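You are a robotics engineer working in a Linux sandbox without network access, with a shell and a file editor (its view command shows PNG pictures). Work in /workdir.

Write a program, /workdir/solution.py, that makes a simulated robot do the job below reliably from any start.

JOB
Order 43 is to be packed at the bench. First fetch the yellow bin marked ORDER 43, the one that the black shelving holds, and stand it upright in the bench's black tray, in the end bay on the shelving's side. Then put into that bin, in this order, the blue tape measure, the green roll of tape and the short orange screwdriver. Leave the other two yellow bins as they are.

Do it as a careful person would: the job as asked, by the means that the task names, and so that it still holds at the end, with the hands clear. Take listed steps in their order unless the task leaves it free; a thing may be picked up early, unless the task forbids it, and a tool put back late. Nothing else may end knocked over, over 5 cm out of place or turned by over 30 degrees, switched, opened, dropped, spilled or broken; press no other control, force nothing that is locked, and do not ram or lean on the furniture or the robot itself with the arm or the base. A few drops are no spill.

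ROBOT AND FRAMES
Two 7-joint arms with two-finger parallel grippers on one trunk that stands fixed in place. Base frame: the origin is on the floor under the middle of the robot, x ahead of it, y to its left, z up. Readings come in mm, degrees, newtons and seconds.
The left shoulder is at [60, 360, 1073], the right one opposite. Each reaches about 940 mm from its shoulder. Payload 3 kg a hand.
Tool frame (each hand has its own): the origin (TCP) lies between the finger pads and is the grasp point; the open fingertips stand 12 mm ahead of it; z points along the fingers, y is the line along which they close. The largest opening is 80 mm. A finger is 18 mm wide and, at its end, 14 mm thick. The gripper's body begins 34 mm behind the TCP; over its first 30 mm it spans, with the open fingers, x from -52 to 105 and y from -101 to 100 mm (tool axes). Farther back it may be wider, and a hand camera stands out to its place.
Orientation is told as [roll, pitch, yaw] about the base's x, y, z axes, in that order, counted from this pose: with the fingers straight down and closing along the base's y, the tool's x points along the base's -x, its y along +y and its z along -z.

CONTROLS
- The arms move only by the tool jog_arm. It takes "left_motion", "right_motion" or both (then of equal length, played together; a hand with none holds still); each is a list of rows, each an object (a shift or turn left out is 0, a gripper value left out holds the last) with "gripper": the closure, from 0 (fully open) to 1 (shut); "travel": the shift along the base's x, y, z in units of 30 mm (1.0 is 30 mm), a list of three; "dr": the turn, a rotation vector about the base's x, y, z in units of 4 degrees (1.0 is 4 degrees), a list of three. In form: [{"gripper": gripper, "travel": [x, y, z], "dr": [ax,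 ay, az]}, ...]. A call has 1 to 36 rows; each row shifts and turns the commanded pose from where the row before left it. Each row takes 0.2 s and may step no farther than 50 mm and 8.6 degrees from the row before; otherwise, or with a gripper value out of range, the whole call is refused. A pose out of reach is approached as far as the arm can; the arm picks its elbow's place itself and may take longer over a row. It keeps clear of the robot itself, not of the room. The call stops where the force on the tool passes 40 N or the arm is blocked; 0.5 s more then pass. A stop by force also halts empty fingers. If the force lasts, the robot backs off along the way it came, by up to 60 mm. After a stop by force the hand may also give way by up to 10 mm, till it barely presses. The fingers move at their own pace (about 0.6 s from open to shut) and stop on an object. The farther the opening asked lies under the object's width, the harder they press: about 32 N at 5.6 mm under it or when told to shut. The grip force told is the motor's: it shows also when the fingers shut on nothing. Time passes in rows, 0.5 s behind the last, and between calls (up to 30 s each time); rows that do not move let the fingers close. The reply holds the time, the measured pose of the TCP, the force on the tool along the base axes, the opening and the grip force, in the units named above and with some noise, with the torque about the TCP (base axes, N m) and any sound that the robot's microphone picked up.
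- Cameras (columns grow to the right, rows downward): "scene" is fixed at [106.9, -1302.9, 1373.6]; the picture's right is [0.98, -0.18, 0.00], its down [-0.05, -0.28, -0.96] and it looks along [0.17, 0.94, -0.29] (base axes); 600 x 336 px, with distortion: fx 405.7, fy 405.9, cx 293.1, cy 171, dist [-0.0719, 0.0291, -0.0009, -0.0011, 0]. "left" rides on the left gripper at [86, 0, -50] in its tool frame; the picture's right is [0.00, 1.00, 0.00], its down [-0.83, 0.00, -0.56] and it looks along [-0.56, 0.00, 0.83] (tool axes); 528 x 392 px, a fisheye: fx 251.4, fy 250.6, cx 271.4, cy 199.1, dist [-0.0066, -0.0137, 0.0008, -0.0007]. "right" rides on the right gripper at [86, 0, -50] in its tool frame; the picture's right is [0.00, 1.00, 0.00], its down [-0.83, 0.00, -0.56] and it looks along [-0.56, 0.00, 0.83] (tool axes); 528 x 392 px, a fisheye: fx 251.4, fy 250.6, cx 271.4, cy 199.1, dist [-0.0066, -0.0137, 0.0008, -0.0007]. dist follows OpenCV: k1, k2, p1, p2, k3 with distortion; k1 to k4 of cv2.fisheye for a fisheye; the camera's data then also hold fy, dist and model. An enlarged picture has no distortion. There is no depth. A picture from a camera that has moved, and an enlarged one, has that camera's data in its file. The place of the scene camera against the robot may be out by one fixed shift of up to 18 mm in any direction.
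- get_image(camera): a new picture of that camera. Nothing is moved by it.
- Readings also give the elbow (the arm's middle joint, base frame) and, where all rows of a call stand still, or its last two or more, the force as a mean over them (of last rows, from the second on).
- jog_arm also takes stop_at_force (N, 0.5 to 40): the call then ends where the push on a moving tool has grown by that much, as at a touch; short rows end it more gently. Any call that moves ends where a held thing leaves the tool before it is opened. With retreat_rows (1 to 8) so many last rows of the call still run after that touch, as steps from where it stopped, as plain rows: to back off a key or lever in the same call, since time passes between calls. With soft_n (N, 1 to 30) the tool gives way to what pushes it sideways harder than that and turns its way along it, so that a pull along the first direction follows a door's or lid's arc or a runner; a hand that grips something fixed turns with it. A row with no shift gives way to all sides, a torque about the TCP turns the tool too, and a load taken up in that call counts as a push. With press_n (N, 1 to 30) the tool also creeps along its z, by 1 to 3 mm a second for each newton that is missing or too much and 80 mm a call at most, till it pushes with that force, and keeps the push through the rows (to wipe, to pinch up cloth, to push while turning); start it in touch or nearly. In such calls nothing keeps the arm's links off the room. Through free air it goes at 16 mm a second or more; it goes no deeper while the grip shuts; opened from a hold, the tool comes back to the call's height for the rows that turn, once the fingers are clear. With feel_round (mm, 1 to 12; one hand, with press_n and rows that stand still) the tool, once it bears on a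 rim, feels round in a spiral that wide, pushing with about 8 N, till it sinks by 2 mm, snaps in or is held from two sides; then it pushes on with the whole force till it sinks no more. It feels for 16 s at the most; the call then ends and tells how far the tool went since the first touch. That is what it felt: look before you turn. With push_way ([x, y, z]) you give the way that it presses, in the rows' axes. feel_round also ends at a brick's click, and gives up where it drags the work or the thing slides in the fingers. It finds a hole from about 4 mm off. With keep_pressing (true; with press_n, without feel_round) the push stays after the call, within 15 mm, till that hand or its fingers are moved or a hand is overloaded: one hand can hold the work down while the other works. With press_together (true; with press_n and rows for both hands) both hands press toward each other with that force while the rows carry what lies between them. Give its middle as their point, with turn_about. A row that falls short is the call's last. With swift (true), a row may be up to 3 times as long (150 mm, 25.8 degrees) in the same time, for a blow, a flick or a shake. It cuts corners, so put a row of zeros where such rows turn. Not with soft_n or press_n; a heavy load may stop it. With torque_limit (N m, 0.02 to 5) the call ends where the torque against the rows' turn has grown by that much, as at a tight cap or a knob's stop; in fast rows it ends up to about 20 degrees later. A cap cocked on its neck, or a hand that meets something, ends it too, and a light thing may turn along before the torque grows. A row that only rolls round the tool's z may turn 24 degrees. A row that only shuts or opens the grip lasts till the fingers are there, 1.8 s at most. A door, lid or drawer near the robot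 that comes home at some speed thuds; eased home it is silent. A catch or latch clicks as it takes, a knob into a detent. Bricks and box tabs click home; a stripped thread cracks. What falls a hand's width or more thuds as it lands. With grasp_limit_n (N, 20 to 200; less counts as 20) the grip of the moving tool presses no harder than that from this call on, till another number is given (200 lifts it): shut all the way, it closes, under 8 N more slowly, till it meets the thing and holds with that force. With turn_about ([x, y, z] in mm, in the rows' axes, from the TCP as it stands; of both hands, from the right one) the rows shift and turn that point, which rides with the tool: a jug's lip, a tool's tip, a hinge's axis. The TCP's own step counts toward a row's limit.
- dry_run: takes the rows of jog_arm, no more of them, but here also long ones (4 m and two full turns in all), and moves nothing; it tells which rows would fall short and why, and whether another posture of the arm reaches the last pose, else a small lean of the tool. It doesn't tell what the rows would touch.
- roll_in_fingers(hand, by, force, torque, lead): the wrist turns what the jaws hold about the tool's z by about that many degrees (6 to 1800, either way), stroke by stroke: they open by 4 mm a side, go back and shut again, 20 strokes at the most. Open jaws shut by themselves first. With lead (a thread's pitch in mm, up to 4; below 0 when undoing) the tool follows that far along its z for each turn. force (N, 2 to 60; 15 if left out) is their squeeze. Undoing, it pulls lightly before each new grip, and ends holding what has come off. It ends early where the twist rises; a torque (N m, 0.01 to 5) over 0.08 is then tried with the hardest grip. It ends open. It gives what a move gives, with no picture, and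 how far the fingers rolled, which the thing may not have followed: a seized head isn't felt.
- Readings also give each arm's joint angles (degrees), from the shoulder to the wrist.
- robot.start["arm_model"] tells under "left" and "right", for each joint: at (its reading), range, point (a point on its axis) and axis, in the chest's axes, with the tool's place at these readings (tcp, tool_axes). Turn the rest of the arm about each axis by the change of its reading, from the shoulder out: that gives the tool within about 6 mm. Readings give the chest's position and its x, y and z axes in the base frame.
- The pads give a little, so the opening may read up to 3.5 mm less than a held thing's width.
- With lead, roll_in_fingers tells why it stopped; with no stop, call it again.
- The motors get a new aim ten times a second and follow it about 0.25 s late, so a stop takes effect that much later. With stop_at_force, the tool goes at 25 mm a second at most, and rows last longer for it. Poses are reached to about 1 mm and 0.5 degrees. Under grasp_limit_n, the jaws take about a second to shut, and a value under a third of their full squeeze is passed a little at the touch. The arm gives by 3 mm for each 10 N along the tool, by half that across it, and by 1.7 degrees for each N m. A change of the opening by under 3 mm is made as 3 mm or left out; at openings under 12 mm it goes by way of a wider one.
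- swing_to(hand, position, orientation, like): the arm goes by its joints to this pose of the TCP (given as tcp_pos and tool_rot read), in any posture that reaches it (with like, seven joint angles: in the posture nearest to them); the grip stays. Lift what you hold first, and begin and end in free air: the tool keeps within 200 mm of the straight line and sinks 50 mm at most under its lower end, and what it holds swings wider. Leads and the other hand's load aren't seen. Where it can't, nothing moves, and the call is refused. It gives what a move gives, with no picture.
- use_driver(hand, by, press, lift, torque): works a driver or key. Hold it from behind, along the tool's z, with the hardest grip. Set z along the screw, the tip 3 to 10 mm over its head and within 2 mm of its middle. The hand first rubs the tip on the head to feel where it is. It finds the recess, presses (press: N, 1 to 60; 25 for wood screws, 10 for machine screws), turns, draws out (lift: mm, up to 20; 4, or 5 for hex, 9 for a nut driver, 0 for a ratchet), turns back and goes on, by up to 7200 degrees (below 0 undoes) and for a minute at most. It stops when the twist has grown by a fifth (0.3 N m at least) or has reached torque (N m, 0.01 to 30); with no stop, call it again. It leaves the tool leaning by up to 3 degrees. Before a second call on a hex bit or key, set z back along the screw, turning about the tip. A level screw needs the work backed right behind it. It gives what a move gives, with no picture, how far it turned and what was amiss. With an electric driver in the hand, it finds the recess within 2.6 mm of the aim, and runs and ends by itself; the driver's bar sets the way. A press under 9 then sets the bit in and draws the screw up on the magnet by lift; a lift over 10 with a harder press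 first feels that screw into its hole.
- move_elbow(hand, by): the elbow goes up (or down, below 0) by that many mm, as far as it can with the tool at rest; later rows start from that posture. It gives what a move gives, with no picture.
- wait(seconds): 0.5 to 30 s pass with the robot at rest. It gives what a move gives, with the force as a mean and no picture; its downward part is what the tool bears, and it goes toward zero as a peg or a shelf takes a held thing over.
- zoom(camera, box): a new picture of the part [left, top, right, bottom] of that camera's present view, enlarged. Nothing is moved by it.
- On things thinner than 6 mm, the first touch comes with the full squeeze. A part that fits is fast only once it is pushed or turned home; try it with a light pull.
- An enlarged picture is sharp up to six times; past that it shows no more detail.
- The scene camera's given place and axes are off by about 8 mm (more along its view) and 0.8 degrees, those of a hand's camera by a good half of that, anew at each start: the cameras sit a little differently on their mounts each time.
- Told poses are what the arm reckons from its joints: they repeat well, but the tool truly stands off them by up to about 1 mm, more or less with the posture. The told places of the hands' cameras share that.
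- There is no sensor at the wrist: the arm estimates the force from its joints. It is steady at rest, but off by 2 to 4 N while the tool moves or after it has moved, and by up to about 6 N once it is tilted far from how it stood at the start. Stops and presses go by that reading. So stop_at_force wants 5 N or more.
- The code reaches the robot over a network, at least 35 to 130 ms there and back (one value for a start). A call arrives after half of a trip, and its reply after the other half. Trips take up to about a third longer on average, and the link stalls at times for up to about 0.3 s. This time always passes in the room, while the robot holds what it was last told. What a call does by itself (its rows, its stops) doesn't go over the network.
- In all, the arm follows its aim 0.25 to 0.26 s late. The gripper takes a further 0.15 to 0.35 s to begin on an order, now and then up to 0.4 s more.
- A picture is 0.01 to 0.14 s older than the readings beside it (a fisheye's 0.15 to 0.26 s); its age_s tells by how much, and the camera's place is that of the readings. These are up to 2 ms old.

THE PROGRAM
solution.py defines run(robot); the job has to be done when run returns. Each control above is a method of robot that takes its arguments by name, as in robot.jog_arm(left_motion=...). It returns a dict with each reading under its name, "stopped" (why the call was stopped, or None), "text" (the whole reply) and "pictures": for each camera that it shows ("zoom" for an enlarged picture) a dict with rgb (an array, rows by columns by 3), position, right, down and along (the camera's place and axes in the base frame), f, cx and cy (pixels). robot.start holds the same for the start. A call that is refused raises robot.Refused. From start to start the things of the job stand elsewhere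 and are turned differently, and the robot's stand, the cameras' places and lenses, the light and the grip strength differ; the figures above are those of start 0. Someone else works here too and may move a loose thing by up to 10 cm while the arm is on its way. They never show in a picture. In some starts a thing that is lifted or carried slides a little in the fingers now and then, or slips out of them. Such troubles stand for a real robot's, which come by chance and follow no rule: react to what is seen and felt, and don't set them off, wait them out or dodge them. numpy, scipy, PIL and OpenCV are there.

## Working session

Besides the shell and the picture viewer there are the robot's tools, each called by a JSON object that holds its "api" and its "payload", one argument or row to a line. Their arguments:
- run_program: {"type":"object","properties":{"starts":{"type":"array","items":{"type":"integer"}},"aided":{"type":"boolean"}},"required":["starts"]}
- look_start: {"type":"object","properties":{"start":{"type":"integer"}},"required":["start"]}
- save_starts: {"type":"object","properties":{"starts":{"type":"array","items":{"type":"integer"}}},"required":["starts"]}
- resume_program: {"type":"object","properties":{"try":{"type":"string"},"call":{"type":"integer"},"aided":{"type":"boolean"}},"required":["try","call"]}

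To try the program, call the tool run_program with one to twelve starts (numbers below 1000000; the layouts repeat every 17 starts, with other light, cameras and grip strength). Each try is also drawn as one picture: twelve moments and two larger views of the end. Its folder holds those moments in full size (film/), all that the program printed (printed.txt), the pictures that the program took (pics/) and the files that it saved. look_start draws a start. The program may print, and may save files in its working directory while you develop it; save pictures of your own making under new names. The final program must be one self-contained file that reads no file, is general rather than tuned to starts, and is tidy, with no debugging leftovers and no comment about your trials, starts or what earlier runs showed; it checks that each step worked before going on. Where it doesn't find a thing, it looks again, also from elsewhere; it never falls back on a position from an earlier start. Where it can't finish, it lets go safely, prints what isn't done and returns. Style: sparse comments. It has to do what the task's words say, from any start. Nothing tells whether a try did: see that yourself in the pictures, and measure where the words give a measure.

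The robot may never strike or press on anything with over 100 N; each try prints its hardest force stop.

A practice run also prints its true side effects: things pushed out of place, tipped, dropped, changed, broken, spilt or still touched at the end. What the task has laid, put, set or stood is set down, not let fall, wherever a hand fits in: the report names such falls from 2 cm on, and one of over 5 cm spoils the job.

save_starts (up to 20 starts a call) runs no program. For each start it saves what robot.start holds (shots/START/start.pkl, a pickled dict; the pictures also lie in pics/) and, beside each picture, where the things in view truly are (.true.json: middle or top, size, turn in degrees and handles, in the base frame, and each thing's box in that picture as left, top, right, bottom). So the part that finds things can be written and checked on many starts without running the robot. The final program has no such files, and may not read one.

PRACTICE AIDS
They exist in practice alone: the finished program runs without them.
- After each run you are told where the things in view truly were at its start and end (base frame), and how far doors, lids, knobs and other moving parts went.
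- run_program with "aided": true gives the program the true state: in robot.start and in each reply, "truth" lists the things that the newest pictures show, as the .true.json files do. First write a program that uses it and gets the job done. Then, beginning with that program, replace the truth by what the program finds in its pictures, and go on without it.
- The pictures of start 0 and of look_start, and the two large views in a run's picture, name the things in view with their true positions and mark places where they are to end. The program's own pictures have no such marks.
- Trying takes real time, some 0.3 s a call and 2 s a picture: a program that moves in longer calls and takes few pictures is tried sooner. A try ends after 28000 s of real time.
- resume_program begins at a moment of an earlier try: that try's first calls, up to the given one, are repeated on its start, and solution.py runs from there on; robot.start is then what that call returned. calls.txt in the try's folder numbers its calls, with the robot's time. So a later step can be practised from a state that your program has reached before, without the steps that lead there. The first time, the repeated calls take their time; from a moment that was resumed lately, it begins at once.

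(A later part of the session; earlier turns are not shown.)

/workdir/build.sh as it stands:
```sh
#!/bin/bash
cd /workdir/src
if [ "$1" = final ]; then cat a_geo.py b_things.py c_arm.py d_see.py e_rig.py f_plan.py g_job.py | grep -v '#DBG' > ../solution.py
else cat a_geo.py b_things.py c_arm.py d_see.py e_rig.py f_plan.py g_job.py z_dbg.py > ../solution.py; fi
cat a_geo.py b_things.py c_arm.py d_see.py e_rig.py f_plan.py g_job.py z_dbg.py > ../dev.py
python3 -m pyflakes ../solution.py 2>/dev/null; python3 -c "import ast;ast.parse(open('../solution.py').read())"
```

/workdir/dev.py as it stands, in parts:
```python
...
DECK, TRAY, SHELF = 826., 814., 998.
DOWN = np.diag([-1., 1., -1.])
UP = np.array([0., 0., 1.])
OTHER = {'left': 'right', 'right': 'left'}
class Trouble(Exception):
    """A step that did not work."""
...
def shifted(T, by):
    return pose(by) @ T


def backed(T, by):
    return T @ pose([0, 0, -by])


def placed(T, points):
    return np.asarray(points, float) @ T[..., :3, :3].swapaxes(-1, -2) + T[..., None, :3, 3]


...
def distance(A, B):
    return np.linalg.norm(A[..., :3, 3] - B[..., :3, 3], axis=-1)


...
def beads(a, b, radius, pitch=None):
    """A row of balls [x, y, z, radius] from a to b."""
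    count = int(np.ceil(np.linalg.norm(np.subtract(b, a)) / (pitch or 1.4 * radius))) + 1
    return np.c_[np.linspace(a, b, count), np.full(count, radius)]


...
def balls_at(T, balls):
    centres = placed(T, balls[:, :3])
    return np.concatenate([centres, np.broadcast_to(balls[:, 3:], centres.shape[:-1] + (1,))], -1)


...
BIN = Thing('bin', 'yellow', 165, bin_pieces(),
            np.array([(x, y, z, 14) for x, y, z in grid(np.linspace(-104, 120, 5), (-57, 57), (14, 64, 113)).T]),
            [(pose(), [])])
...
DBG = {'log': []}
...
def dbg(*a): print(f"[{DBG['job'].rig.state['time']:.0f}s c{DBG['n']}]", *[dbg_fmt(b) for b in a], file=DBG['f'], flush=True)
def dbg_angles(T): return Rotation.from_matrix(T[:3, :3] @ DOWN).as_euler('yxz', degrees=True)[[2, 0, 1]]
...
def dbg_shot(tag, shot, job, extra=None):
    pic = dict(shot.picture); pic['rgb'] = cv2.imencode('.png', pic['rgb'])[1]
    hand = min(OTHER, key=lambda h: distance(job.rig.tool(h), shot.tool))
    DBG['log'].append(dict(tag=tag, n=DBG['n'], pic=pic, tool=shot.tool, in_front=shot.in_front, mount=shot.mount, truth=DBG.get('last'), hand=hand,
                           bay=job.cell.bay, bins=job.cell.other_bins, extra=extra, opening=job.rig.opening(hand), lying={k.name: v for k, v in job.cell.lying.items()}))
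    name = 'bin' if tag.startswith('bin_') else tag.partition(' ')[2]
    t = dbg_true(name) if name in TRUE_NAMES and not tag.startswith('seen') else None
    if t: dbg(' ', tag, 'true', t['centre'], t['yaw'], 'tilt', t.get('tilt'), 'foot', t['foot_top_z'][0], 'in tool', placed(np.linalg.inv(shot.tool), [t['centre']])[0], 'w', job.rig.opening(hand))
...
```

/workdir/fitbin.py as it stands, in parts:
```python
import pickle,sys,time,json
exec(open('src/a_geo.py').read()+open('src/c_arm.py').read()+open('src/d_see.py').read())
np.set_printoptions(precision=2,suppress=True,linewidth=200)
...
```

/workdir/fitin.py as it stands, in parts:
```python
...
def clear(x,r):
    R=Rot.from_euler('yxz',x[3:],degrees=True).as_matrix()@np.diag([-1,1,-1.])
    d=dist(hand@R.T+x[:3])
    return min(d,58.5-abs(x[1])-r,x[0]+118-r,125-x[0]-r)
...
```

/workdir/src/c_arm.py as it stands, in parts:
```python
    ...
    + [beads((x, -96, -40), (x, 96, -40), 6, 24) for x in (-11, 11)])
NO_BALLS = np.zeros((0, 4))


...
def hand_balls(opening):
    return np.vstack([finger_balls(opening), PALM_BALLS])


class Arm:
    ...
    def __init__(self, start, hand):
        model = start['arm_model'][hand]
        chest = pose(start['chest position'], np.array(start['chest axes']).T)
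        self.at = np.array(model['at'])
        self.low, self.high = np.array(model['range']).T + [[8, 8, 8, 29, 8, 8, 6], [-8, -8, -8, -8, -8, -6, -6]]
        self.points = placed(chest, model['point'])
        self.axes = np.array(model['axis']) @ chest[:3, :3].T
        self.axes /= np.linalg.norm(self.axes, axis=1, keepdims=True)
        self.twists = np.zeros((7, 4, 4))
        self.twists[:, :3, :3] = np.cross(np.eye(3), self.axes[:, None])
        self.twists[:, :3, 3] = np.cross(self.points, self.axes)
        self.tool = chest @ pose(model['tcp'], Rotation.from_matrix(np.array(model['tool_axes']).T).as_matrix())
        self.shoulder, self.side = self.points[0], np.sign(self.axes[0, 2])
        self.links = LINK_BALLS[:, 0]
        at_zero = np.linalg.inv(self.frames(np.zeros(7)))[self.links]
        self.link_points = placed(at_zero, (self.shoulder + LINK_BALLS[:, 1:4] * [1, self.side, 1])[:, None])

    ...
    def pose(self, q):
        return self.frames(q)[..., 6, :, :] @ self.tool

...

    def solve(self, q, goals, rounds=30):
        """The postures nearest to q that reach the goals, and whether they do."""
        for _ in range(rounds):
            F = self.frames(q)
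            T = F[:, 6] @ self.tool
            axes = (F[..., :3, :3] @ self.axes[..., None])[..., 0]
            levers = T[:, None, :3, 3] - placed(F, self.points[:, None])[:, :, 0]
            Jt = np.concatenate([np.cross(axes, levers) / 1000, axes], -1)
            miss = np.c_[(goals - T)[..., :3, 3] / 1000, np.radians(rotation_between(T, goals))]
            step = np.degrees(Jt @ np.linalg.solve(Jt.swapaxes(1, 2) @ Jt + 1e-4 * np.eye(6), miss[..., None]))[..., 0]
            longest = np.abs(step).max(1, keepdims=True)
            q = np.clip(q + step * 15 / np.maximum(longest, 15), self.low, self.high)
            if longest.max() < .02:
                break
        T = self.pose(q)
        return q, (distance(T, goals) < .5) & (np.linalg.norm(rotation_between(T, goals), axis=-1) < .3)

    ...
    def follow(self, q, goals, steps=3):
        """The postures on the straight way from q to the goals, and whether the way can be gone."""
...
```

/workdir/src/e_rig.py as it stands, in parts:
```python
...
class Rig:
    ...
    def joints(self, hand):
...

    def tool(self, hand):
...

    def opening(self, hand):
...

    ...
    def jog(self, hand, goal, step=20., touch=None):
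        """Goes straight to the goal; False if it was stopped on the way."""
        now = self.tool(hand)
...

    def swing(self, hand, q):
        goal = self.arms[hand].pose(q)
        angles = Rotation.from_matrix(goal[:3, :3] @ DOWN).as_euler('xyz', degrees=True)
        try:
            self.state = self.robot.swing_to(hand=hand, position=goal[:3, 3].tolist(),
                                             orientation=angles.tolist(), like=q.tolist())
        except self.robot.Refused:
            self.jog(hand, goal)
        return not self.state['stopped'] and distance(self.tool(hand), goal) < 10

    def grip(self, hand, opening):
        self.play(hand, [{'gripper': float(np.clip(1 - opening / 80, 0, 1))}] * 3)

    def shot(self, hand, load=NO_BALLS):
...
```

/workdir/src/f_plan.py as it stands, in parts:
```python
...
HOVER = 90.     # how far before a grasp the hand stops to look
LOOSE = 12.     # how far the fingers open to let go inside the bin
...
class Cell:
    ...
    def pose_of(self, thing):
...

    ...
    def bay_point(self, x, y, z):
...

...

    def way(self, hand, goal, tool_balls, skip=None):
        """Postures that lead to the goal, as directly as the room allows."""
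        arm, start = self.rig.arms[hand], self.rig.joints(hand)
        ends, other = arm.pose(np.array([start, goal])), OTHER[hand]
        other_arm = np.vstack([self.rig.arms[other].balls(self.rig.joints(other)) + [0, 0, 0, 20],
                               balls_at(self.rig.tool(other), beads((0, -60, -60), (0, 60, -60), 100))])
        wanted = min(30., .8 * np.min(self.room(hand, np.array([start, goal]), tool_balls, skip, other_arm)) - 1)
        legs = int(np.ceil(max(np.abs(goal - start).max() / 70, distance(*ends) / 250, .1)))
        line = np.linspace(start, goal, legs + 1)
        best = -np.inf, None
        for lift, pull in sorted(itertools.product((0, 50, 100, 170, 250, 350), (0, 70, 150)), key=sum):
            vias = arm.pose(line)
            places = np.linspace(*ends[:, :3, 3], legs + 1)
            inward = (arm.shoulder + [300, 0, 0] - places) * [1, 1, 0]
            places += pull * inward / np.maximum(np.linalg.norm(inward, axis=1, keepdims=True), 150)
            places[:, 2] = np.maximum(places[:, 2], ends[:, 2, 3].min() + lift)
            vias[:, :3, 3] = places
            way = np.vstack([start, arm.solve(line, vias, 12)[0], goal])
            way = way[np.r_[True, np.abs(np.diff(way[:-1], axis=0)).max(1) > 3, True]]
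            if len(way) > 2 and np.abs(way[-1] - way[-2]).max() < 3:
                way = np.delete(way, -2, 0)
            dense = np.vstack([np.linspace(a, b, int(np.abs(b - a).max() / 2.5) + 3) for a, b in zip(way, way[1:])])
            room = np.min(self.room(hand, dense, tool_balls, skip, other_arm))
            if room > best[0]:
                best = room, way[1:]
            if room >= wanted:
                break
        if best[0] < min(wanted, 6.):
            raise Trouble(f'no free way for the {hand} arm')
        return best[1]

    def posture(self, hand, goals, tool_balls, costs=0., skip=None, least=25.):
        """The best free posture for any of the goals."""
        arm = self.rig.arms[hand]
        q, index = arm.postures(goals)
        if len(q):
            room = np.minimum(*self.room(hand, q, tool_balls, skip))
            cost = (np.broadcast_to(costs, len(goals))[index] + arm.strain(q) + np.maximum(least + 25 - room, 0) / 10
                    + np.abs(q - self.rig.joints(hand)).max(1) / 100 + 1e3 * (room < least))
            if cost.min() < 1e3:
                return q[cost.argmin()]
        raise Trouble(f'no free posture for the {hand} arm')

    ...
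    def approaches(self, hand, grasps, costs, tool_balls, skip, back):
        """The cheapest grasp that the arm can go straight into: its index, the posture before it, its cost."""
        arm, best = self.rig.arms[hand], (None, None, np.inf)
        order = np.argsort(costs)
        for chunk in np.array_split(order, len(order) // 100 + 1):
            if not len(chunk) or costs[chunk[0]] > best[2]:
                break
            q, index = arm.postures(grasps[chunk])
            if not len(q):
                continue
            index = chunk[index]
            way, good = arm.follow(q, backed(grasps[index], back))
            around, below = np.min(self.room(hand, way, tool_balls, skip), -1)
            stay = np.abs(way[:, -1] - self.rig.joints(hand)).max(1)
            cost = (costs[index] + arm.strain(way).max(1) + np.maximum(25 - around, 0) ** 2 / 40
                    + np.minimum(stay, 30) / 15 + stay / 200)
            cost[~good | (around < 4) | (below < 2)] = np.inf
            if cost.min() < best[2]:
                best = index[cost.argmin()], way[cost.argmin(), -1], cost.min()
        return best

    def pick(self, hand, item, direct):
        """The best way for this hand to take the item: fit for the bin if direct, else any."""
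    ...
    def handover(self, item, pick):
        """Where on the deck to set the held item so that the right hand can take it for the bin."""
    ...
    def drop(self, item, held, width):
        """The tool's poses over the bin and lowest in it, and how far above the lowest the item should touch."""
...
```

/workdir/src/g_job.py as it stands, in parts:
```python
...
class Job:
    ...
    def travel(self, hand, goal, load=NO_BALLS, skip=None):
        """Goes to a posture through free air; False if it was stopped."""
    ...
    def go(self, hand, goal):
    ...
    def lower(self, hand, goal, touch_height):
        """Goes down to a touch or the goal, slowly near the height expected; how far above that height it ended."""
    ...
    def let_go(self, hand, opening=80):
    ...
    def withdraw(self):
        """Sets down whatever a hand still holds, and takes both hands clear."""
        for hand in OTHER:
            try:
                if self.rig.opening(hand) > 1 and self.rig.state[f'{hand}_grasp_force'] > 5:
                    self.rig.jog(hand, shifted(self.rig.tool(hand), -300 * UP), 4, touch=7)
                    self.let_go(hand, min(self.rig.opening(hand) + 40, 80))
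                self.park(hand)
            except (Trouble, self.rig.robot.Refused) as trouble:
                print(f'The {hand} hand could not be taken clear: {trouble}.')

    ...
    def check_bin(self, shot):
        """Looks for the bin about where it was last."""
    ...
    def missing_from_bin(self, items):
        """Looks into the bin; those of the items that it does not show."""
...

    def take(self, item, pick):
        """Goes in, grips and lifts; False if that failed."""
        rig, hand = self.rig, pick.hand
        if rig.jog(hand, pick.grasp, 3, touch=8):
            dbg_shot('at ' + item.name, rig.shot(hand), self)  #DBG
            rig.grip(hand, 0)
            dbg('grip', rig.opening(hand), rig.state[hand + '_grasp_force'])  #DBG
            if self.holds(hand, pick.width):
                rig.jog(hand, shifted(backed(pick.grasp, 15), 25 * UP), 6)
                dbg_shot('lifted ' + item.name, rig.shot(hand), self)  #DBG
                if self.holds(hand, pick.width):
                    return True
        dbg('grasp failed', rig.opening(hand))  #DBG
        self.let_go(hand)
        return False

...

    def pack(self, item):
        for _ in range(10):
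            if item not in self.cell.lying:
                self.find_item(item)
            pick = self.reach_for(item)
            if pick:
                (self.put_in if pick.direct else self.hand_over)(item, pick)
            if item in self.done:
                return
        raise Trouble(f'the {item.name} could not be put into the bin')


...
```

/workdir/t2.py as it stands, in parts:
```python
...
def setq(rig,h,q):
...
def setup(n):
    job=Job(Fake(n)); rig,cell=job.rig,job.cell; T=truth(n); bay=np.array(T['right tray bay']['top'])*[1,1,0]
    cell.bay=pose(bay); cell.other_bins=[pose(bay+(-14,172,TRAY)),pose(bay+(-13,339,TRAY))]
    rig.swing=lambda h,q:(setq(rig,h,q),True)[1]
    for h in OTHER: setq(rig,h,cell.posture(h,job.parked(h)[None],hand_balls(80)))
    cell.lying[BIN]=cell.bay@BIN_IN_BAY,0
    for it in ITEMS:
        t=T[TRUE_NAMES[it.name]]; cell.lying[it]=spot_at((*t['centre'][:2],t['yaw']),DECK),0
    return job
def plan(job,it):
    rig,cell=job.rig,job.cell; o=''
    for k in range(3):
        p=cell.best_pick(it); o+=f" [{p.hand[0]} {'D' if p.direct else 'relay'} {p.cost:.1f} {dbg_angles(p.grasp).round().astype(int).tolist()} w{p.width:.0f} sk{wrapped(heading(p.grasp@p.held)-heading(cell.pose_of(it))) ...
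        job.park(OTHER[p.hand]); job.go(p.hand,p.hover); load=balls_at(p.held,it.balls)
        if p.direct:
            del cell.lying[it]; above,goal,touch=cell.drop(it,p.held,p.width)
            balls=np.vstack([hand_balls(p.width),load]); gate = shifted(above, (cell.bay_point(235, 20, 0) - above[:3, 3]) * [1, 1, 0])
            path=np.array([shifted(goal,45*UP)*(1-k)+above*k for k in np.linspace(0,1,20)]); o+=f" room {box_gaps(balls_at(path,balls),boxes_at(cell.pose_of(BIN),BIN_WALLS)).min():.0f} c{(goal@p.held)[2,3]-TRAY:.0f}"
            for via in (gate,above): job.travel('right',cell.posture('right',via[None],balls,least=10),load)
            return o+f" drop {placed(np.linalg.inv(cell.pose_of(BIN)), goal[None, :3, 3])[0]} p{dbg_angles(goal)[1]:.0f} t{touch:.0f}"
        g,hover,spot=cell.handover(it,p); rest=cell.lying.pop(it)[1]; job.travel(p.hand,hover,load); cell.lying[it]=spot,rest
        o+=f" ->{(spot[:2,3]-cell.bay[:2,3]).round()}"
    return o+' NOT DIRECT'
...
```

```bash
cd /workdir; python3 - <<'E'
p='src/c_arm.py'; s=open(p).read()
s=s.replace("[[8, 8, 8, 29, 8, 8, 6]","[[8, 8, 8, 37, 8, 8, 6]")
open(p,'w').write(s)

p='src/f_plan.py'; s=open(p).read()
a=s.index("    def way(self"); b=s.index("    def posture(self")
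s=s[:a]+'''    def way(self, hand, goal, tool_balls, skip=None):
        """Postures that lead to the goal, as low and directly as the room allows."""
        arm, start = self.rig.arms[hand], self.rig.joints(hand)
        ends, other = arm.pose(np.array([start, goal])), OTHER[hand]
        other_arm = np.vstack([self.rig.arms[other].balls(self.rig.joints(other)) + [0, 0, 0, 20],
                               balls_at(self.rig.tool(other), beads((0, -60, -60), (0, 60, -60), 100))])
        wanted = min(30., .8 * np.min(self.room(hand, np.array([start, goal]), tool_balls, skip, other_arm)) - 1)
        legs = int(np.ceil(max(np.abs(goal - start).max() / 70, distance(*ends) / 250, .1)))
        line = np.linspace(start, goal, legs + 1)
        first, last = ends[:, :3, 3]
        best = -np.inf, None
        # The hand is raised and drawn in on its way, and does its turning over the whole of it or a part.
        detours = itertools.product((0, 40, 80, 130, 200, 300), (0, 70, 150), ((0, 1), (.7, 1), (0, .3)))
        for lift, pull, part in sorted(detours, key=lambda way: way[0] + way[1] / 2 - 20 * np.ptp(way[2])):
            places = first + np.linspace(*part, legs + 1)[:, None] * (last - first)
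            inward = (arm.shoulder + [300, 0, 0] - places) * [1, 1, 0]
            places += pull * inward / np.maximum(np.linalg.norm(inward, axis=1, keepdims=True), 150)
            places[:, 2] = np.maximum(places[:, 2], min(first[2], last[2]) + lift)
            way = np.vstack([start, arm.solve(line, pose(places, arm.pose(line)[:, :3, :3]), 12)[0], goal])
            way = way[np.r_[True, np.abs(np.diff(way[:-1], axis=0)).max(1) > 3, True]]
            if len(way) > 2 and np.abs(way[-1] - way[-2]).max() < 3:
                way = np.delete(way, -2, 0)
            dense = np.vstack([np.linspace(a, b, int(np.abs(b - a).max() / 2.5) + 3) for a, b in zip(way, way[1:])])
            room = np.min(self.room(hand, dense, tool_balls, skip, other_arm))
            if room > best[0]:
                best = room, way[1:]
            if room >= wanted:
                break
        if best[0] < min(wanted, 6.):
            raise Trouble(f'no free way for the {hand} arm')
        return best[1]

'''+s[b:]
open(p,'w').write(s)

p='src/e_rig.py'; s=open(p).read()
a=s.index("    def swing(self"); b=s.index("    def grip(self")
s=s[:a]+'''    def swing(self, hand, q, halvings=2):
        """Goes by the joints to the posture; False if it was stopped or ended elsewhere."""
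        goal = self.arms[hand].pose(q)
        angles = Rotation.from_matrix(goal[:3, :3] @ DOWN).as_euler('xyz', degrees=True)
        try:
            self.state = self.robot.swing_to(hand=hand, position=goal[:3, 3].tolist(),
                                             orientation=angles.tolist(), like=q.tolist())
        except self.robot.Refused:
            if halvings:
                return self.swing(hand, (self.joints(hand) + q) / 2, halvings - 1) and self.swing(hand, q, halvings - 1)
            self.jog(hand, goal)
        return not self.state['stopped'] and distance(self.tool(hand), goal) < 20

'''+s[b:]
open(p,'w').write(s)

p='src/g_job.py'; s=open(p).read()
s=s.replace("self.rig.jog(hand, shifted(self.rig.tool(hand), -300 * UP), 4, touch=7)","self.rig.jog(hand, shifted(self.rig.tool(hand), (DECK - self.rig.tool(hand)[2, 3]) * UP), 4, touch=7)")
a=s.index("    def take(self"); b=s.index("    def pack(self")
s=s[:a]+'''    def grasp(self, item, pick):
        """Goes in and grips, noting in the pick how the item is held; False if it is not."""
        rig, hand = self.rig, pick.hand
        if rig.jog(hand, pick.grasp, 3, touch=8):
            dbg_shot('at ' + item.name, rig.shot(hand), self)  #DBG
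            rig.grip(hand, 0)
            dbg('grip', rig.opening(hand), rig.state[hand + '_grasp_force'])  #DBG
            excess = rig.opening(hand) - pick.width
            if -8 < excess < (6 if pick.direct else 20):
                if excess > 3:      # it has not turned square to the fingers
                    pick.held = np.linalg.inv(pick.grasp) @ self.cell.pose_of(item)
                pick.width = rig.opening(hand)
                return True
        dbg('grasp failed', rig.opening(hand))  #DBG
        self.let_go(hand)
        del self.cell.lying[item]
        return False

    def slipped(self, pick):
        """Whether the fingers have lost their item; if so they are opened."""
        lost = self.rig.opening(pick.hand) < .45 * pick.width or 'left the tool' in (self.rig.state['stopped'] or '')
        if lost:
            dbg('LOST', self.rig.tool(pick.hand)[:3, 3])  #DBG
            self.rig.grip(pick.hand, 80)
        return lost

    def lift(self, item, pick):
        del self.cell.lying[item]
        self.rig.jog(pick.hand, shifted(backed(pick.grasp, 15), 25 * UP), 6)
        if self.slipped(pick):
            self.rig.jog(pick.hand, backed(pick.grasp, HOVER), 12)
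            return False
        dbg_shot('lifted ' + item.name, self.rig.shot(pick.hand), self)  #DBG
        return True

    def carry(self, item, pick, goal):
        """Takes the held item to a posture; False if it slipped out."""
        for _ in range(3):
            arrived = self.travel(pick.hand, goal, balls_at(pick.held, item.balls))
            if self.slipped(pick):
                return False
            if arrived:
                return True
        raise Trouble(f'the arm was stopped with the {item.name}')

    def hand_over(self, item, pick):
        """Moves the gripped item to where the right hand can take it for the bin."""
        rig, cell, hand = self.rig, self.cell, pick.hand
        goal, hover, spot = cell.handover(item, pick)
        dbg('handover', goal[:3, 3], dbg_angles(goal))  #DBG
        rest = cell.lying[item][1]
        if self.lift(item, pick) and self.carry(item, pick, hover):
            if rig.jog(hand, shifted(goal, 35 * UP), 12):
                dbg_shot('over ' + item.name, rig.shot(hand), self)  #DBG
                self.lower(hand, shifted(goal, -4 * UP), 4)
            if not self.slipped(pick):
                cell.lying[item] = spot, rest
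            self.let_go(hand)

    def put_in(self, item, pick):
        """Sets the gripped item down in the bin, by a way that passes over neither of the other bins."""
        rig, cell = self.rig, self.cell
        load = balls_at(pick.held, item.balls)
        above = cell.drop(item, pick.held, pick.width)[0]
        gate = shifted(above, (cell.bay_point(235, 20, 0) - above[:3, 3]) * [1, 1, 0])
        if not self.lift(item, pick):
            return
        balls = np.vstack([hand_balls(pick.width), load])
        if not self.carry(item, pick, cell.posture('right', gate[None], balls, least=10)):
            return
        if self.carry(item, pick, cell.posture('right', above[None], balls, least=10)):
            for _ in range(3):
                self.check_bin(rig.shot('right', load))
                dbg_shot('above ' + item.name, rig.shot('right'), self)  #DBG
                above, goal, touch = cell.drop(item, pick.held, pick.width)
                dbg('drop', placed(np.linalg.inv(cell.pose_of(BIN)), goal[None, :3, 3]), dbg_angles(goal), touch)  #DBG
                if rig.jog('right', above) and rig.jog('right', shifted(goal, 45 * UP), 5, touch=9):
                    self.lower('right', goal, touch)
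                if rig.opening('right') < .45 * pick.width or distance(rig.tool('right'), goal) < max(touch, 0) + 30:
                    break
                rig.jog('right', above, 10)
            else:
                raise Trouble(f'the {item.name} met something on its way into the bin')
            dbg_shot('down ' + item.name, rig.shot('right'), self)  #DBG
            rig.grip('right', min(rig.opening('right') + LOOSE, 80))
            dbg_shot('let ' + item.name, rig.shot('right'), self)  #DBG
            rig.jog('right', shifted(rig.tool('right'), 45 * UP), 8)
            rig.jog('right', above, 12)
            rig.grip('right', 80)
        if not self.missing_from_bin([item]):
            self.done.append(item)

'''+s[b:]
s=s.replace("""            if pick:
                (self.put_in""","""            if pick and self.grasp(item, pick):
                (self.put_in""")
open(p,'w').write(s)
s=open('t2.py').read()
s=s.replace("rig.swing=lambda h,q:(setq(rig,h,q),True)[1]","job.trace=[]; rig.swing=lambda h,q:(setq(rig,h,q),job.trace.append(rig.tool(h)[2,3]),True)[2]")
s=s.replace("job.go(p.hand,p.hover); load","job.go(p.hand,p.hover); setq(rig,p.hand,rig.arms[p.hand].follow(p.hover[None],shifted(backed(p.grasp,15),25*UP)[None])[0][0,-1]); job.trace.clear(); load")
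s=s.replace("""return o+f" drop {placed""","""return o+f" z{max(job.trace):.0f} drop {placed""").replace("""o+=f" ->{""","""o+=f" z{max(job.trace):.0f} ->{""")
open('t2.py','w').write(s)
E
./build.sh; (python3 t2.py 0 1 2 3 4 5 6 7 > o1.txt 2>&1 & python3 t2.py 8 9 10 11 12 13 14 15 16 > o2.txt 2>&1; wait); cat o1.txt o2.txt | sed 's/room.* z/z/; s/drop.*t-\?[0-9]* //' | grep -E 'relay|TROUBLE|z1[01][0-9][0-9]' | cut -c1-200
```

```text
0 tape  [r relay 21.5 [165, 30, 0] w70 sk-10] z940 ->[310. 150.] [r D 2.6 [-155, 15, 0] w32 sk0] z1022 2.5s
0 scre  [l relay 2.4 [53, 10, 0] w35 sk0] z934 ->[270. 270.] [r D 6.8 [-127, 5, 0] w35 sk0] z1008 1.6s
1 tape  [r relay 14.0 [157, 40, 0] w32 sk-20] z947 ->[270. 350.] [r D 3.4 [-93, 25, 0] w32 sk0] z1024 2.3s
2 tape  [r D 3.7 [-138, 10, 0] w32 sk0] z1022 0.3s
2 roll  [l relay 2.6 [-166, 10, 0] w62 sk0] z934 ->[350. 390.] [r D 3.1 [-146, 20, 0] w62 sk0] z989 1.9s
2 scre  [r relay 5.3 [173, -20, 0] w35 sk0] z930 ->[270. 270.] [r D 2.9 [-7, 10, 0] w35 sk0] z1002 1.0s
3 tape  [r D 2.8 [-178, 20, 0] w32 sk0] z1022 0.3s
3 scre  [l relay 4.9 [-145, 30, 0] w35 sk-10] z923 ->[310. 350.] [r D 5.0 [-105, 25, 0] w35 sk0] z989 2.1s
4 tape  [r D 2.7 [28, 20, 0] w32 sk0] z1022 0.2s
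4 scre  [l relay 2.9 [-139, 20, 0] w35 sk0] z930 ->[350. 390.] [r D 4.0 [41, -10, 0] w35 sk0] z1013 0.5s
5 roll  [l relay 4.3 [164, 30, 0] w62 sk0] z923 ->[350. 390.] [r D 3.2 [-146, 20, 0] w62 sk0] z989 1.7s
5 scre  [r D 3.5 [81, -5, 0] w35 sk0] z1011 0.3s
6 tape  [r D 2.7 [20, 25, 0] w32 sk0] z1024 0.2s
6 scre  [r D 4.6 [-127, -5, 0] w35 sk0] z1011 0.3s
7 tape  [r D 6.9 [40, 20, 0] w32 sk0] z1022 0.2s
7 scre  [r relay 7.5 [-176, 30, 0] w35 sk20] z923 ->[350. 230.] [r D 6.9 [74, -15, 0] w35 sk0] z1016 2.0s
8 tape  [r D 2.7 [-85, 20, 0] w32 sk0] z1022 0.4s
8 scre  [r relay 24.0 [-146, 40, 0] w27 sk-30] z921 ->[350. 270.] [r D 5.5 [-116, 25, 0] w35 sk0] z989 3.0s
9 tape  [r relay 5.6 [124, 20, 0] w32 sk20] z963 ->[350. 190.] [r D 0.1 [104, 20, 0] w32 sk0] z1022 2.0s
9 scre  [l relay 26.4 [110, 50, -8] w35 sk40] z906 ->[350. 310.] [r D 6.1 [-110, 25, 0] w35 sk0] z989 3.0s
10 tape  [r D 3.3 [-84, 20, 0] w32 sk0] z1022 0.3s
10 scre  [r relay 8.6 [-122, 50, 0] w35 sk0] z903 ->[350. 270.] [r D 2.8 [58, 0, 0] w35 sk0] z1011 1.5s
11 tape  [r D 2.5 [3, 10, 0] w32 sk0] z1022 0.2s
11 scre  [l relay 6.5 [151, 40, 0] w35 sk10] z921 ->[350. 270.] [r D 4.3 [111, 0, 0] w35 sk0] z1011 1.6s
12 tape  [r relay 15.6 [112, 50, 0] w32 sk20] z953 ->[350. 150.] [r D 2.7 [-178, 10, 0] w32 sk0] z1022 0.9s
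12 scre  [r D 2.4 [60, 10, 0] w35 sk0] z1002 0.3s
13 tape  [r D 2.5 [28, 10, 0] w32 sk0] z1022 0.3s
13 roll  [l relay 2.5 [-133, 10, 0] w62 sk0] z934 ->[310. 390.] [r D 4.5 [37, -15, 0] w62 sk0] z1001 1.8s
13 scre  TROUBLE the screwdriver lies where no hand can take it 1.7s
14 tape  [r D 2.8 [-152, 15, 0] w32 sk0] z1022 0.2s
14 scre  [r D 2.5 [-6, 10, 0] w35 sk0] z1002 0.3s
15 tape  [r D 4.3 [32, 25, 0] w32 sk0] z1024 0.3s
15 scre  [r relay 11.2 [140, 30, -8] w35 sk20] z926 ->[350. 230.] [r D 2.3 [120, 10, 0] w35 sk0] z1002 2.1s
16 tape  [r relay 19.7 [-167, 0, 0] w70 sk0] z952 ->[310. 150.] [r D 2.8 [103, 5, 0] w32 sk0] z1022 0.9s
16 roll  [l relay 3.0 [-167, 20, 0] w62 sk0] z930 ->[350. 270.] [r D 5.0 [-147, 25, 0] w62 sk0] z991 5.1s
16 scre  [r relay 16.0 [-42, 30, 0] w35 sk40] z923 ->[270. 270.] [r D 3.1 [98, 0, 0] w35 sk0] z1011 1.0s
```

```bash
cd /workdir; python3 - <<'E'
p='src/c_arm.py'; s=open(p).read()
s=s.replace("[[8, 8, 8, 37, 8, 8, 6]","[[8, 8, 8, 29, 8, 8, 6]")
s=s.replace("""    def solve(self, q, goals, rounds=30):
        \"\"\"The postures nearest to q that reach the goals, and whether they do.\"\"\"
""","""    def solve(self, q, goals, rounds=30, bend=0.):
        \"\"\"The postures nearest to q that reach the goals, and whether they do; bend is the elbow's least.\"\"\"
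        low = np.r_[self.low[:3], max(self.low[3], bend), self.low[4:]]
""")
s=s.replace("np.maximum(longest, 15), self.low, self.high)","np.maximum(longest, 15), low, self.high)")
s=s.replace("NO_BALLS = np.zeros((0, 4))","NO_BALLS = np.zeros((0, 4))\nSWING_BEND = 44.    # a straighter elbow leaves a swing's end too near to the edge of reach")
open(p,'w').write(s)
p='src/f_plan.py'; s=open(p).read()
s=s.replace("arm.pose(line)[:, :3, :3]), 12)[0], goal])","arm.pose(line)[:, :3, :3]), 12, SWING_BEND)[0], goal])")
s=s.replace("+ 1e3 * (room < least))","+ 1e3 * ((room < least) | (q[:, 3] < SWING_BEND)))")
s=s.replace("cost[~good | (around < 4) | (below < 2)] = np.inf","cost[~good | (around < 4) | (below < 2) | (way[:, -1, 3] < SWING_BEND)] = np.inf")
open(p,'w').write(s)
E
./build.sh; python3 t2.py 8 9 13 | sed 's/room.* z/z/; s/drop.*t-\?[0-9]* //' | grep -E 'relay|TROUBLE'
```

```text
8 scre  [r relay 20.0 [-126, 50, 0] w27 sk-10] z903 ->[350. 270.] [r D 5.5 [-116, 25, 0] w35 sk0] z989 2.3s
9 tape  [r relay 5.4 [124, 20, 0] w32 sk20] z963 ->[350. 190.] [r D 0.1 [104, 20, 0] w32 sk0] z1022 1.8s
9 scre  [l relay 23.4 [110, 40, -8] w35 sk40] z917 ->[350. 310.] [r D 6.2 [-110, 25, 0] w35 sk0] z989 2.6s
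13 roll  [l relay 2.5 [-133, 10, 0] w62 sk0] z934 ->[350. 390.] [r D 5.4 [-143, 25, 0] w62 sk0] z991 2.1s
13 scre  [l relay 17.6 [156, 40, 0] w27 sk0] z921 ->[350. 230.] [r D 2.5 [126, 10, 0] w35 sk0] z1002 2.7s
```

{"api": "run_program", "payload": {
  "starts": [1,3,9,13,16,12],
  "aided": true
}}

```text
start 1: the program ran to its end; ended at 193 s after 122 calls; force stops 0; side effects: none; picture: runs/017_start1/film.png
truly, at the start (base frame, mm): parts bin middle [170.0, -783.0, 1061.0], turned -179.0 degrees; right tray bay top [483.0, -256.0, 814.0], turned -90.0 degrees; tape measure middle [906.0, -148.0, 859.0], turned 177.0 degrees; yellow bin top [170.0, -769.0, 1002.0], turned -179.0 degrees; insulating tape middle [816.0, -205.0, 835.0], turned 103.0 degrees; stubby screwdriver middle [730.0, -87.0, 842.0], turned -109.0 degrees
truly, at the end (base frame, mm): parts bin middle [490.0, -257.0, 877.0], turned 90.0 degrees; right tray bay top [483.0, -256.0, 814.0], turned -90.0 degrees; tape measure middle [740.0, -210.0, 852.0], turned 48.0 degrees; yellow bin top [504.0, -257.0, 818.0], turned 90.0 degrees; insulating tape middle [816.0, -205.0, 835.0], turned 103.0 degrees; stubby screwdriver middle [730.0, -87.0, 842.0], turned -109.0 degrees
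truly, parts that move: clamp lever turns from 0 (shut) to 75 (open) degrees: 0 at the start, 0 to 0 on the way, 0 at the end; tablet holder slides from 0 (shut) to 60 (open) mm: -0 at the start, -0 to -0 on the way, -0 at the end
Stopped: the tape measure does not fit into the bin as it is held.
Not in place: tape measure, roll of tape, screwdriver.

start 3: the program ran to its end; ended at 437 s after 286 calls; force stops 0; side effects: none; picture: runs/017_start3/film.png
truly, at the start (base frame, mm): parts bin middle [120.0, -833.0, 1061.0], turned -179.0 degrees; right tray bay top [433.0, -306.0, 814.0], turned -90.0 degrees; tape measure middle [812.0, 28.0, 859.0], turned 2.0 degrees; insulating tape middle [803.0, -66.0, 835.0], turned 115.0 degrees; stubby screwdriver middle [864.0, 145.0, 842.0], turned -135.0 degrees
truly, at the end (base frame, mm): parts bin middle [439.0, -307.0, 877.0], turned 90.0 degrees; right tray bay top [433.0, -306.0, 814.0], turned -90.0 degrees; tape measure middle [363.0, -329.0, 851.0], turned -90.0 degrees; yellow bin top [453.0, -307.0, 818.0], turned 90.0 degrees; insulating tape middle [447.0, -334.0, 827.0], turned -75.0 degrees; stubby screwdriver middle [447.0, -319.0, 850.0], turned 90.0 degrees
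truly, parts that move: clamp lever turns from 0 (shut) to 75 (open) degrees: 0 at the start, 0 to 0 on the way, 0 at the end; tablet holder slides from 0 (shut) to 60 (open) mm: -0 at the start, -0 to -0 on the way, -0 at the end; tare key slides from 0 (shut) to 2 (open) mm: -0 at the start, -0 to -0 on the way, -0 at the end; remote power key slides from 0 (shut) to 2 (open) mm: -0 at the start, -0 to -0 on the way, -0 at the end; lift key slides from 0 (shut) to 2 (open) mm: -0 at the start, -0 to -0 on the way, -0 at the end; go key slides from 0 (shut) to 2 (open) mm: -0 at the start, -0 to -0 on the way, -0 at the end
Order 43 is packed.

start 9: the program ran to its end; ended at 364 s after 242 calls; force stops 0; side effects: none; picture: runs/017_start9/film.png
truly, at the start (base frame, mm): parts bin middle [120.0, -833.0, 1061.0], turned -179.0 degrees; right tray bay top [433.0, -306.0, 814.0], turned -90.0 degrees; tape measure middle [843.0, -157.0, 859.0], turned 104.0 degrees; yellow bin top [120.0, -819.0, 1002.0], turned -179.0 degrees; insulating tape middle [690.0, -61.0, 835.0], turned -9.0 degrees; stubby screwdriver middle [882.0, 35.0, 842.0], turned -110.0 degrees
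truly, at the end (base frame, mm): parts bin middle [415.0, -317.0, 877.0], turned 90.0 degrees; right tray bay top [433.0, -306.0, 814.0], turned -90.0 degrees; tape measure middle [342.0, -337.0, 851.0], turned 91.0 degrees; yellow bin top [429.0, -317.0, 818.0], turned 90.0 degrees; insulating tape middle [424.0, -343.0, 827.0], turned -44.0 degrees; stubby screwdriver middle [424.0, -325.0, 854.0], turned 90.0 degrees
truly, parts that move: clamp lever turns from 0 (shut) to 75 (open) degrees: 0 at the start, 0 to 0 on the way, 0 at the end; tablet holder slides from 0 (shut) to 60 (open) mm: -0 at the start, -0 to -0 on the way, -0 at the end; tare key slides from 0 (shut) to 2 (open) mm: -0 at the start, -0 to -0 on the way, -0 at the end
Order 43 is packed.

start 13: the program ran to its end; ended at 610 s after 407 calls; force stops 0; side effects: none; picture: runs/017_start13/film.png
truly, at the start (base frame, mm): parts bin middle [120.0, -783.0, 1061.0], turned -179.0 degrees; right tray bay top [433.0, -256.0, 814.0], turned -90.0 degrees; tape measure middle [709.0, -161.0, 859.0], turned 28.0 degrees; yellow bin top [120.0, -769.0, 1002.0], turned -179.0 degrees; insulating tape middle [839.0, 179.0, 835.0], turned 117.0 degrees; stubby screwdriver middle [898.0, 23.0, 842.0], turned 156.0 degrees
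truly, at the end (base frame, mm): parts bin middle [442.0, -253.0, 877.0], turned 89.0 degrees; right tray bay top [433.0, -256.0, 814.0], turned -90.0 degrees; tape measure middle [368.0, -269.0, 851.0], turned 89.0 degrees; yellow bin top [456.0, -253.0, 818.0], turned 89.0 degrees; insulating tape middle [451.0, -279.0, 827.0], turned -15.0 degrees; stubby screwdriver middle [448.0, -266.0, 846.0], turned 97.0 degrees
truly, parts that move: clamp lever turns from 0 (shut) to 75 (open) degrees: 0 at the start, 0 to 0 on the way, 0 at the end; tablet holder slides from 0 (shut) to 60 (open) mm: -0 at the start, -0 to -0 on the way, -0 at the end
Order 43 is packed.

start 16: the program ran to its end; ended at 424 s after 287 calls; force stops 0; side effects: none; picture: runs/017_start16/film.png
truly, at the start (base frame, mm): parts bin middle [170.0, -783.0, 1061.0], turned -179.0 degrees; right tray bay top [483.0, -256.0, 814.0], turned -90.0 degrees; tape measure middle [687.0, -150.0, 859.0], turned 103.0 degrees; insulating tape middle [882.0, 179.0, 835.0], turned 3.0 degrees; stubby screwdriver middle [681.0, -3.0, 842.0], turned 98.0 degrees
truly, at the end (base frame, mm): parts bin middle [454.0, -246.0, 877.0], turned 90.0 degrees; tape measure middle [379.0, -267.0, 851.0], turned -89.0 degrees; yellow bin top [468.0, -246.0, 818.0], turned 90.0 degrees; insulating tape middle [462.0, -273.0, 827.0], turned 15.0 degrees; stubby screwdriver middle [464.0, -257.0, 852.0], turned 89.0 degrees
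truly, parts that move: clamp lever turns from 0 (shut) to 75 (open) degrees: 0 at the start, 0 to 0 on the way, 0 at the end; tablet holder slides from 0 (shut) to 60 (open) mm: -0 at the start, -0 to -0 on the way, -0 at the end
Order 43 is packed.

start 12: the program ran to its end; ended at 323 s after 221 calls; force stops 0; side effects: none; picture: runs/017_start12/film.png
truly, at the start (base frame, mm): parts bin middle [120.0, -833.0, 1061.0], turned -179.0 degrees; right tray bay top [433.0, -306.0, 814.0], turned -90.0 degrees; tape measure middle [856.0, -219.0, 859.0], turned 92.0 degrees; yellow bin top [120.0, -819.0, 1002.0], turned -179.0 degrees; insulating tape middle [867.0, 23.0, 835.0], turned -178.0 degrees; stubby screwdriver middle [697.0, -58.0, 842.0], turned 60.0 degrees
truly, at the end (base frame, mm): parts bin middle [440.0, -306.0, 877.0], turned 90.0 degrees; right tray bay top [433.0, -306.0, 814.0], turned -90.0 degrees; tape measure middle [363.0, -323.0, 851.0], turned 90.0 degrees; yellow bin top [453.0, -306.0, 818.0], turned 90.0 degrees; insulating tape middle [448.0, -329.0, 827.0], turned 66.0 degrees; stubby screwdriver middle [448.0, -315.0, 849.0], turned 89.0 degrees; tare key middle [272.0, 550.0, 869.0], slid to -0.0 (shut 0.0, open 2.0)
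truly, parts that move: clamp lever turns from 0 (shut) to 75 (open) degrees: 0 at the start, 0 to 0 on the way, 0 at the end; tablet holder slides from 0 (shut) to 60 (open) mm: -0 at the start, -0 to -0 on the way, -0 at the end; tare key slides from 0 (shut) to 2 (open) mm: -0 at the start, -0 to -0 on the way, -0 at the end
Order 43 is packed.
```

```bash
cd /workdir; cat > ev.sh <<'E'
#!/bin/bash
for d in "$@"; do echo "== $d"; grep -hE 'LOST|lost|failed|>>|REFUSED|missing \([a-z]|err \[ *-?[0-9]{2}|err \[.* -?[0-9]{2}\.[0-9]*\]|handover' $d/dbg.txt | grep -v TOUCH | sed 's/; the commanded.*//' | cut -c1-150; done
E
chmod +x ev.sh; ./ev.sh runs/017_*; tail -22 runs/017_start1/dbg.txt | cut -c1-170
```

```text
== runs/017_start1
[109s c69] handover [791.7  53.9 878. ] [-91.9  40.    0. ]
[155s c100] >> swing_to heard: thud | stopped (right hand): the held thing left the tool
[158s c100] LOST [ 716.9 -234.5 1024.8]
[164s c105] seen tape measure [ 751.6 -214.1  826. ] 50.8 rest 1 fit 0.69 err [13.6 -7.1] 1.8 tilt 104
[169s c108] seen tape measure [ 748.1 -206.2  826. ] 45.7 rest 1 fit 0.72 err [10.1  0.8] -3.3 tilt 104
== runs/017_start12
[109s c69] handover [ 781.7 -155.3  878. ] [-178.   50.    0.]
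[201s c136] >> jog_arm stopped in row 7 (right hand): the held thing left the tool
[204s c136] LOST [855.9  19.1 882.4]
== runs/017_start13
[105s c68] >> jog_arm stopped in row 7 (right hand): the held thing left the tool
[107s c68] LOST [ 713.5 -161.6  917.6]
[205s c136] handover [784.9 134.4 845.1] [-130.5   10.     0. ]
[311s c209] handover [750.5  67.6 845. ] [105.9  40.    0. ]
[538s c355] handover [711.3  67.8 845. ] [-72.2  10.   -0. ]
[541s c359] >> swing_to stopped (left hand): the held thing left the tool
[542s c359] LOST [716.3  52.5 934.1]
== runs/017_start16
[111s c68] handover [ 752.3 -106.   878. ] [-76.6  30.    0. ]
[220s c144] handover [832.9  54.3 845.3] [-152.8   20.     0. ]
[228s c152] >> jog_arm stopped in row 4 (left hand): the held thing left the tool
[230s c152] LOST [833.1  54.5 860.8]
[275s c181] >> swing_to stopped (right hand): the held thing left the tool
[276s c181] LOST [ 753.2 -147.2  957.4]
[354s c236] handover [742.   -9.9 845. ] [-73.3  30.   -0. ]
== runs/017_start3
[90s c57] seen tape measure [881.1 212.3 826. ] -85.3 rest 2 fit 0.64 err [ 69.1 184.3] -87.3 tilt 1
[119s c76] seen tape measure [883.3 234.7 826. ] -131.1 rest 1 fit 0.49 err [ 71.3 206.7] -133.1 tilt 1
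[130s c82] seen tape measure [883.9 235.4 826. ] 166.0 rest 2 fit 0.41 err [ 71.9 207.4] 164.0 tilt 1
[134s c85] seen tape measure [885.5 244.9 826. ] 50.2 rest 1 fit 0.47 err [ 73.5 216.9] 48.2 tilt 1
[143s c90] grasp failed 0.00
[238s c152] >> jog_arm stopped in row 5 (right hand): the held thing left the tool
[240s c152] LOST [801.7 -65.3 869.9]
[268s c171] >> jog_arm stopped in row 7 (right hand): the held thing left the tool
[269s c171] LOST [801.  -66.5 882.7]
[356s c230] handover [759.9 101.9 845. ] [-154.9   20.     0. ]
== runs/017_start9
[113s c69] handover [ 783.3 -115.9  878. ] [104.7  20.    0. ]
[285s c187] handover [792.8  28.3 849. ] [108.7  50.   -8. ]
[133s c83] pick tape measure right True cost 3.96 [791.7  53.9 878. ] [-91.9  25.    0. ] [ 20.6  55.3   4.4  54.   21.7  61.7 105.8]
[136s c86] seen tape measure [789.4  52.  826. ] -90.2 rest 0 fit 0.70 err [-1.6 -1. ] 0.8 tilt 1
[136s c86] pick tape measure right True cost 1.79 [789.4  52.  878. ] [-90.2  25.    0. ] [ 20.3  55.4   4.5  53.6  21.7  62.7 104.1]
[139s c89] seen tape measure [789.7  52.2 826. ] -90.1 rest 0 fit 0.72 err [-1.3 -0.8] 0.9 tilt 1
[139s c89] pick tape measure right True cost 2.15 [789.7  52.2 878. ] [-90.1  25.    0. ] [ 20.3  55.6   4.6  53.3  21.7  62.8 104.1]
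[146s c93]   at tape measure true (791.00 53.00 859.00) -91.00 tilt 1 foot 826.00 in tool [-7.5  0.8 19.3] w 79.90
[148s c94] grip 31.90 21.70
[151s c97]   lifted tape measure true (789.00 47.00 895.00) -90.00 tilt 1 foot 861.00 in tool [-7.5  0.1 19.1] w 31.90
[155s c100] >> swing_to heard: thud | stopped (right hand): the held thing left the tool; the commanded pose is now the measured one
[158s c100] LOST [ 716.9 -234.5 1024.8]
[164s c105] seen tape measure [ 751.6 -214.1  826. ] 50.8 rest 1 fit 0.69 err [13.6 -7.1] 1.8 tilt 104
[164s c105] seen roll of tape [ 819.  -205.8  826. ] 79.2 rest 0 fit 0.67 err [ 3.  -0.8] -0.0 tilt 0
[164s c105] seen screwdriver [729.9 -86.8 826. ] -106.9 rest 0 fit 0.80 err [-0.1  0.2] 2.1 tilt 0
[164s c105] pick tape measure right False cost 15.75 [ 751.6 -214.1  849. ] [30.8 10.  -8. ] [ 19.7  43.3  -5.7  73.1  -6.7  71.5 -12.2]
[169s c108] seen tape measure [ 748.1 -206.2  826. ] 45.7 rest 1 fit 0.72 err [10.1  0.8] -3.3 tilt 104
[169s c108] pick tape measure right True cost 7.33 [ 748.1 -206.2  845. ] [45.7 15.   0. ] [ 18.3  50.6  -4.6  60.1  -4.1  82.3 -29.7]
[173s c111] seen tape measure [ 746.4 -202.8  826. ] 44.5 rest 1 fit 0.69 err [8.4 4.2] -4.5 tilt 104
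[173s c111] pick tape measure right True cost 6.66 [ 746.4 -202.8  845. ] [44.5 15.   0. ] [ 18.4  50.6  -4.4  60.1  -3.9  82.5 -28.4]
[180s c115]   at tape measure true (738.00 -207.00 852.00) 49.00 tilt 104 foot 821.00 in tool [10.3  1.8 -3.9] w 79.70
[182s c116] grip 71.00 22.10
[182s c117] >> jog_arm stopped in row 3 (right hand): TOUCH; 
[192s c122] cpu 14.17
```

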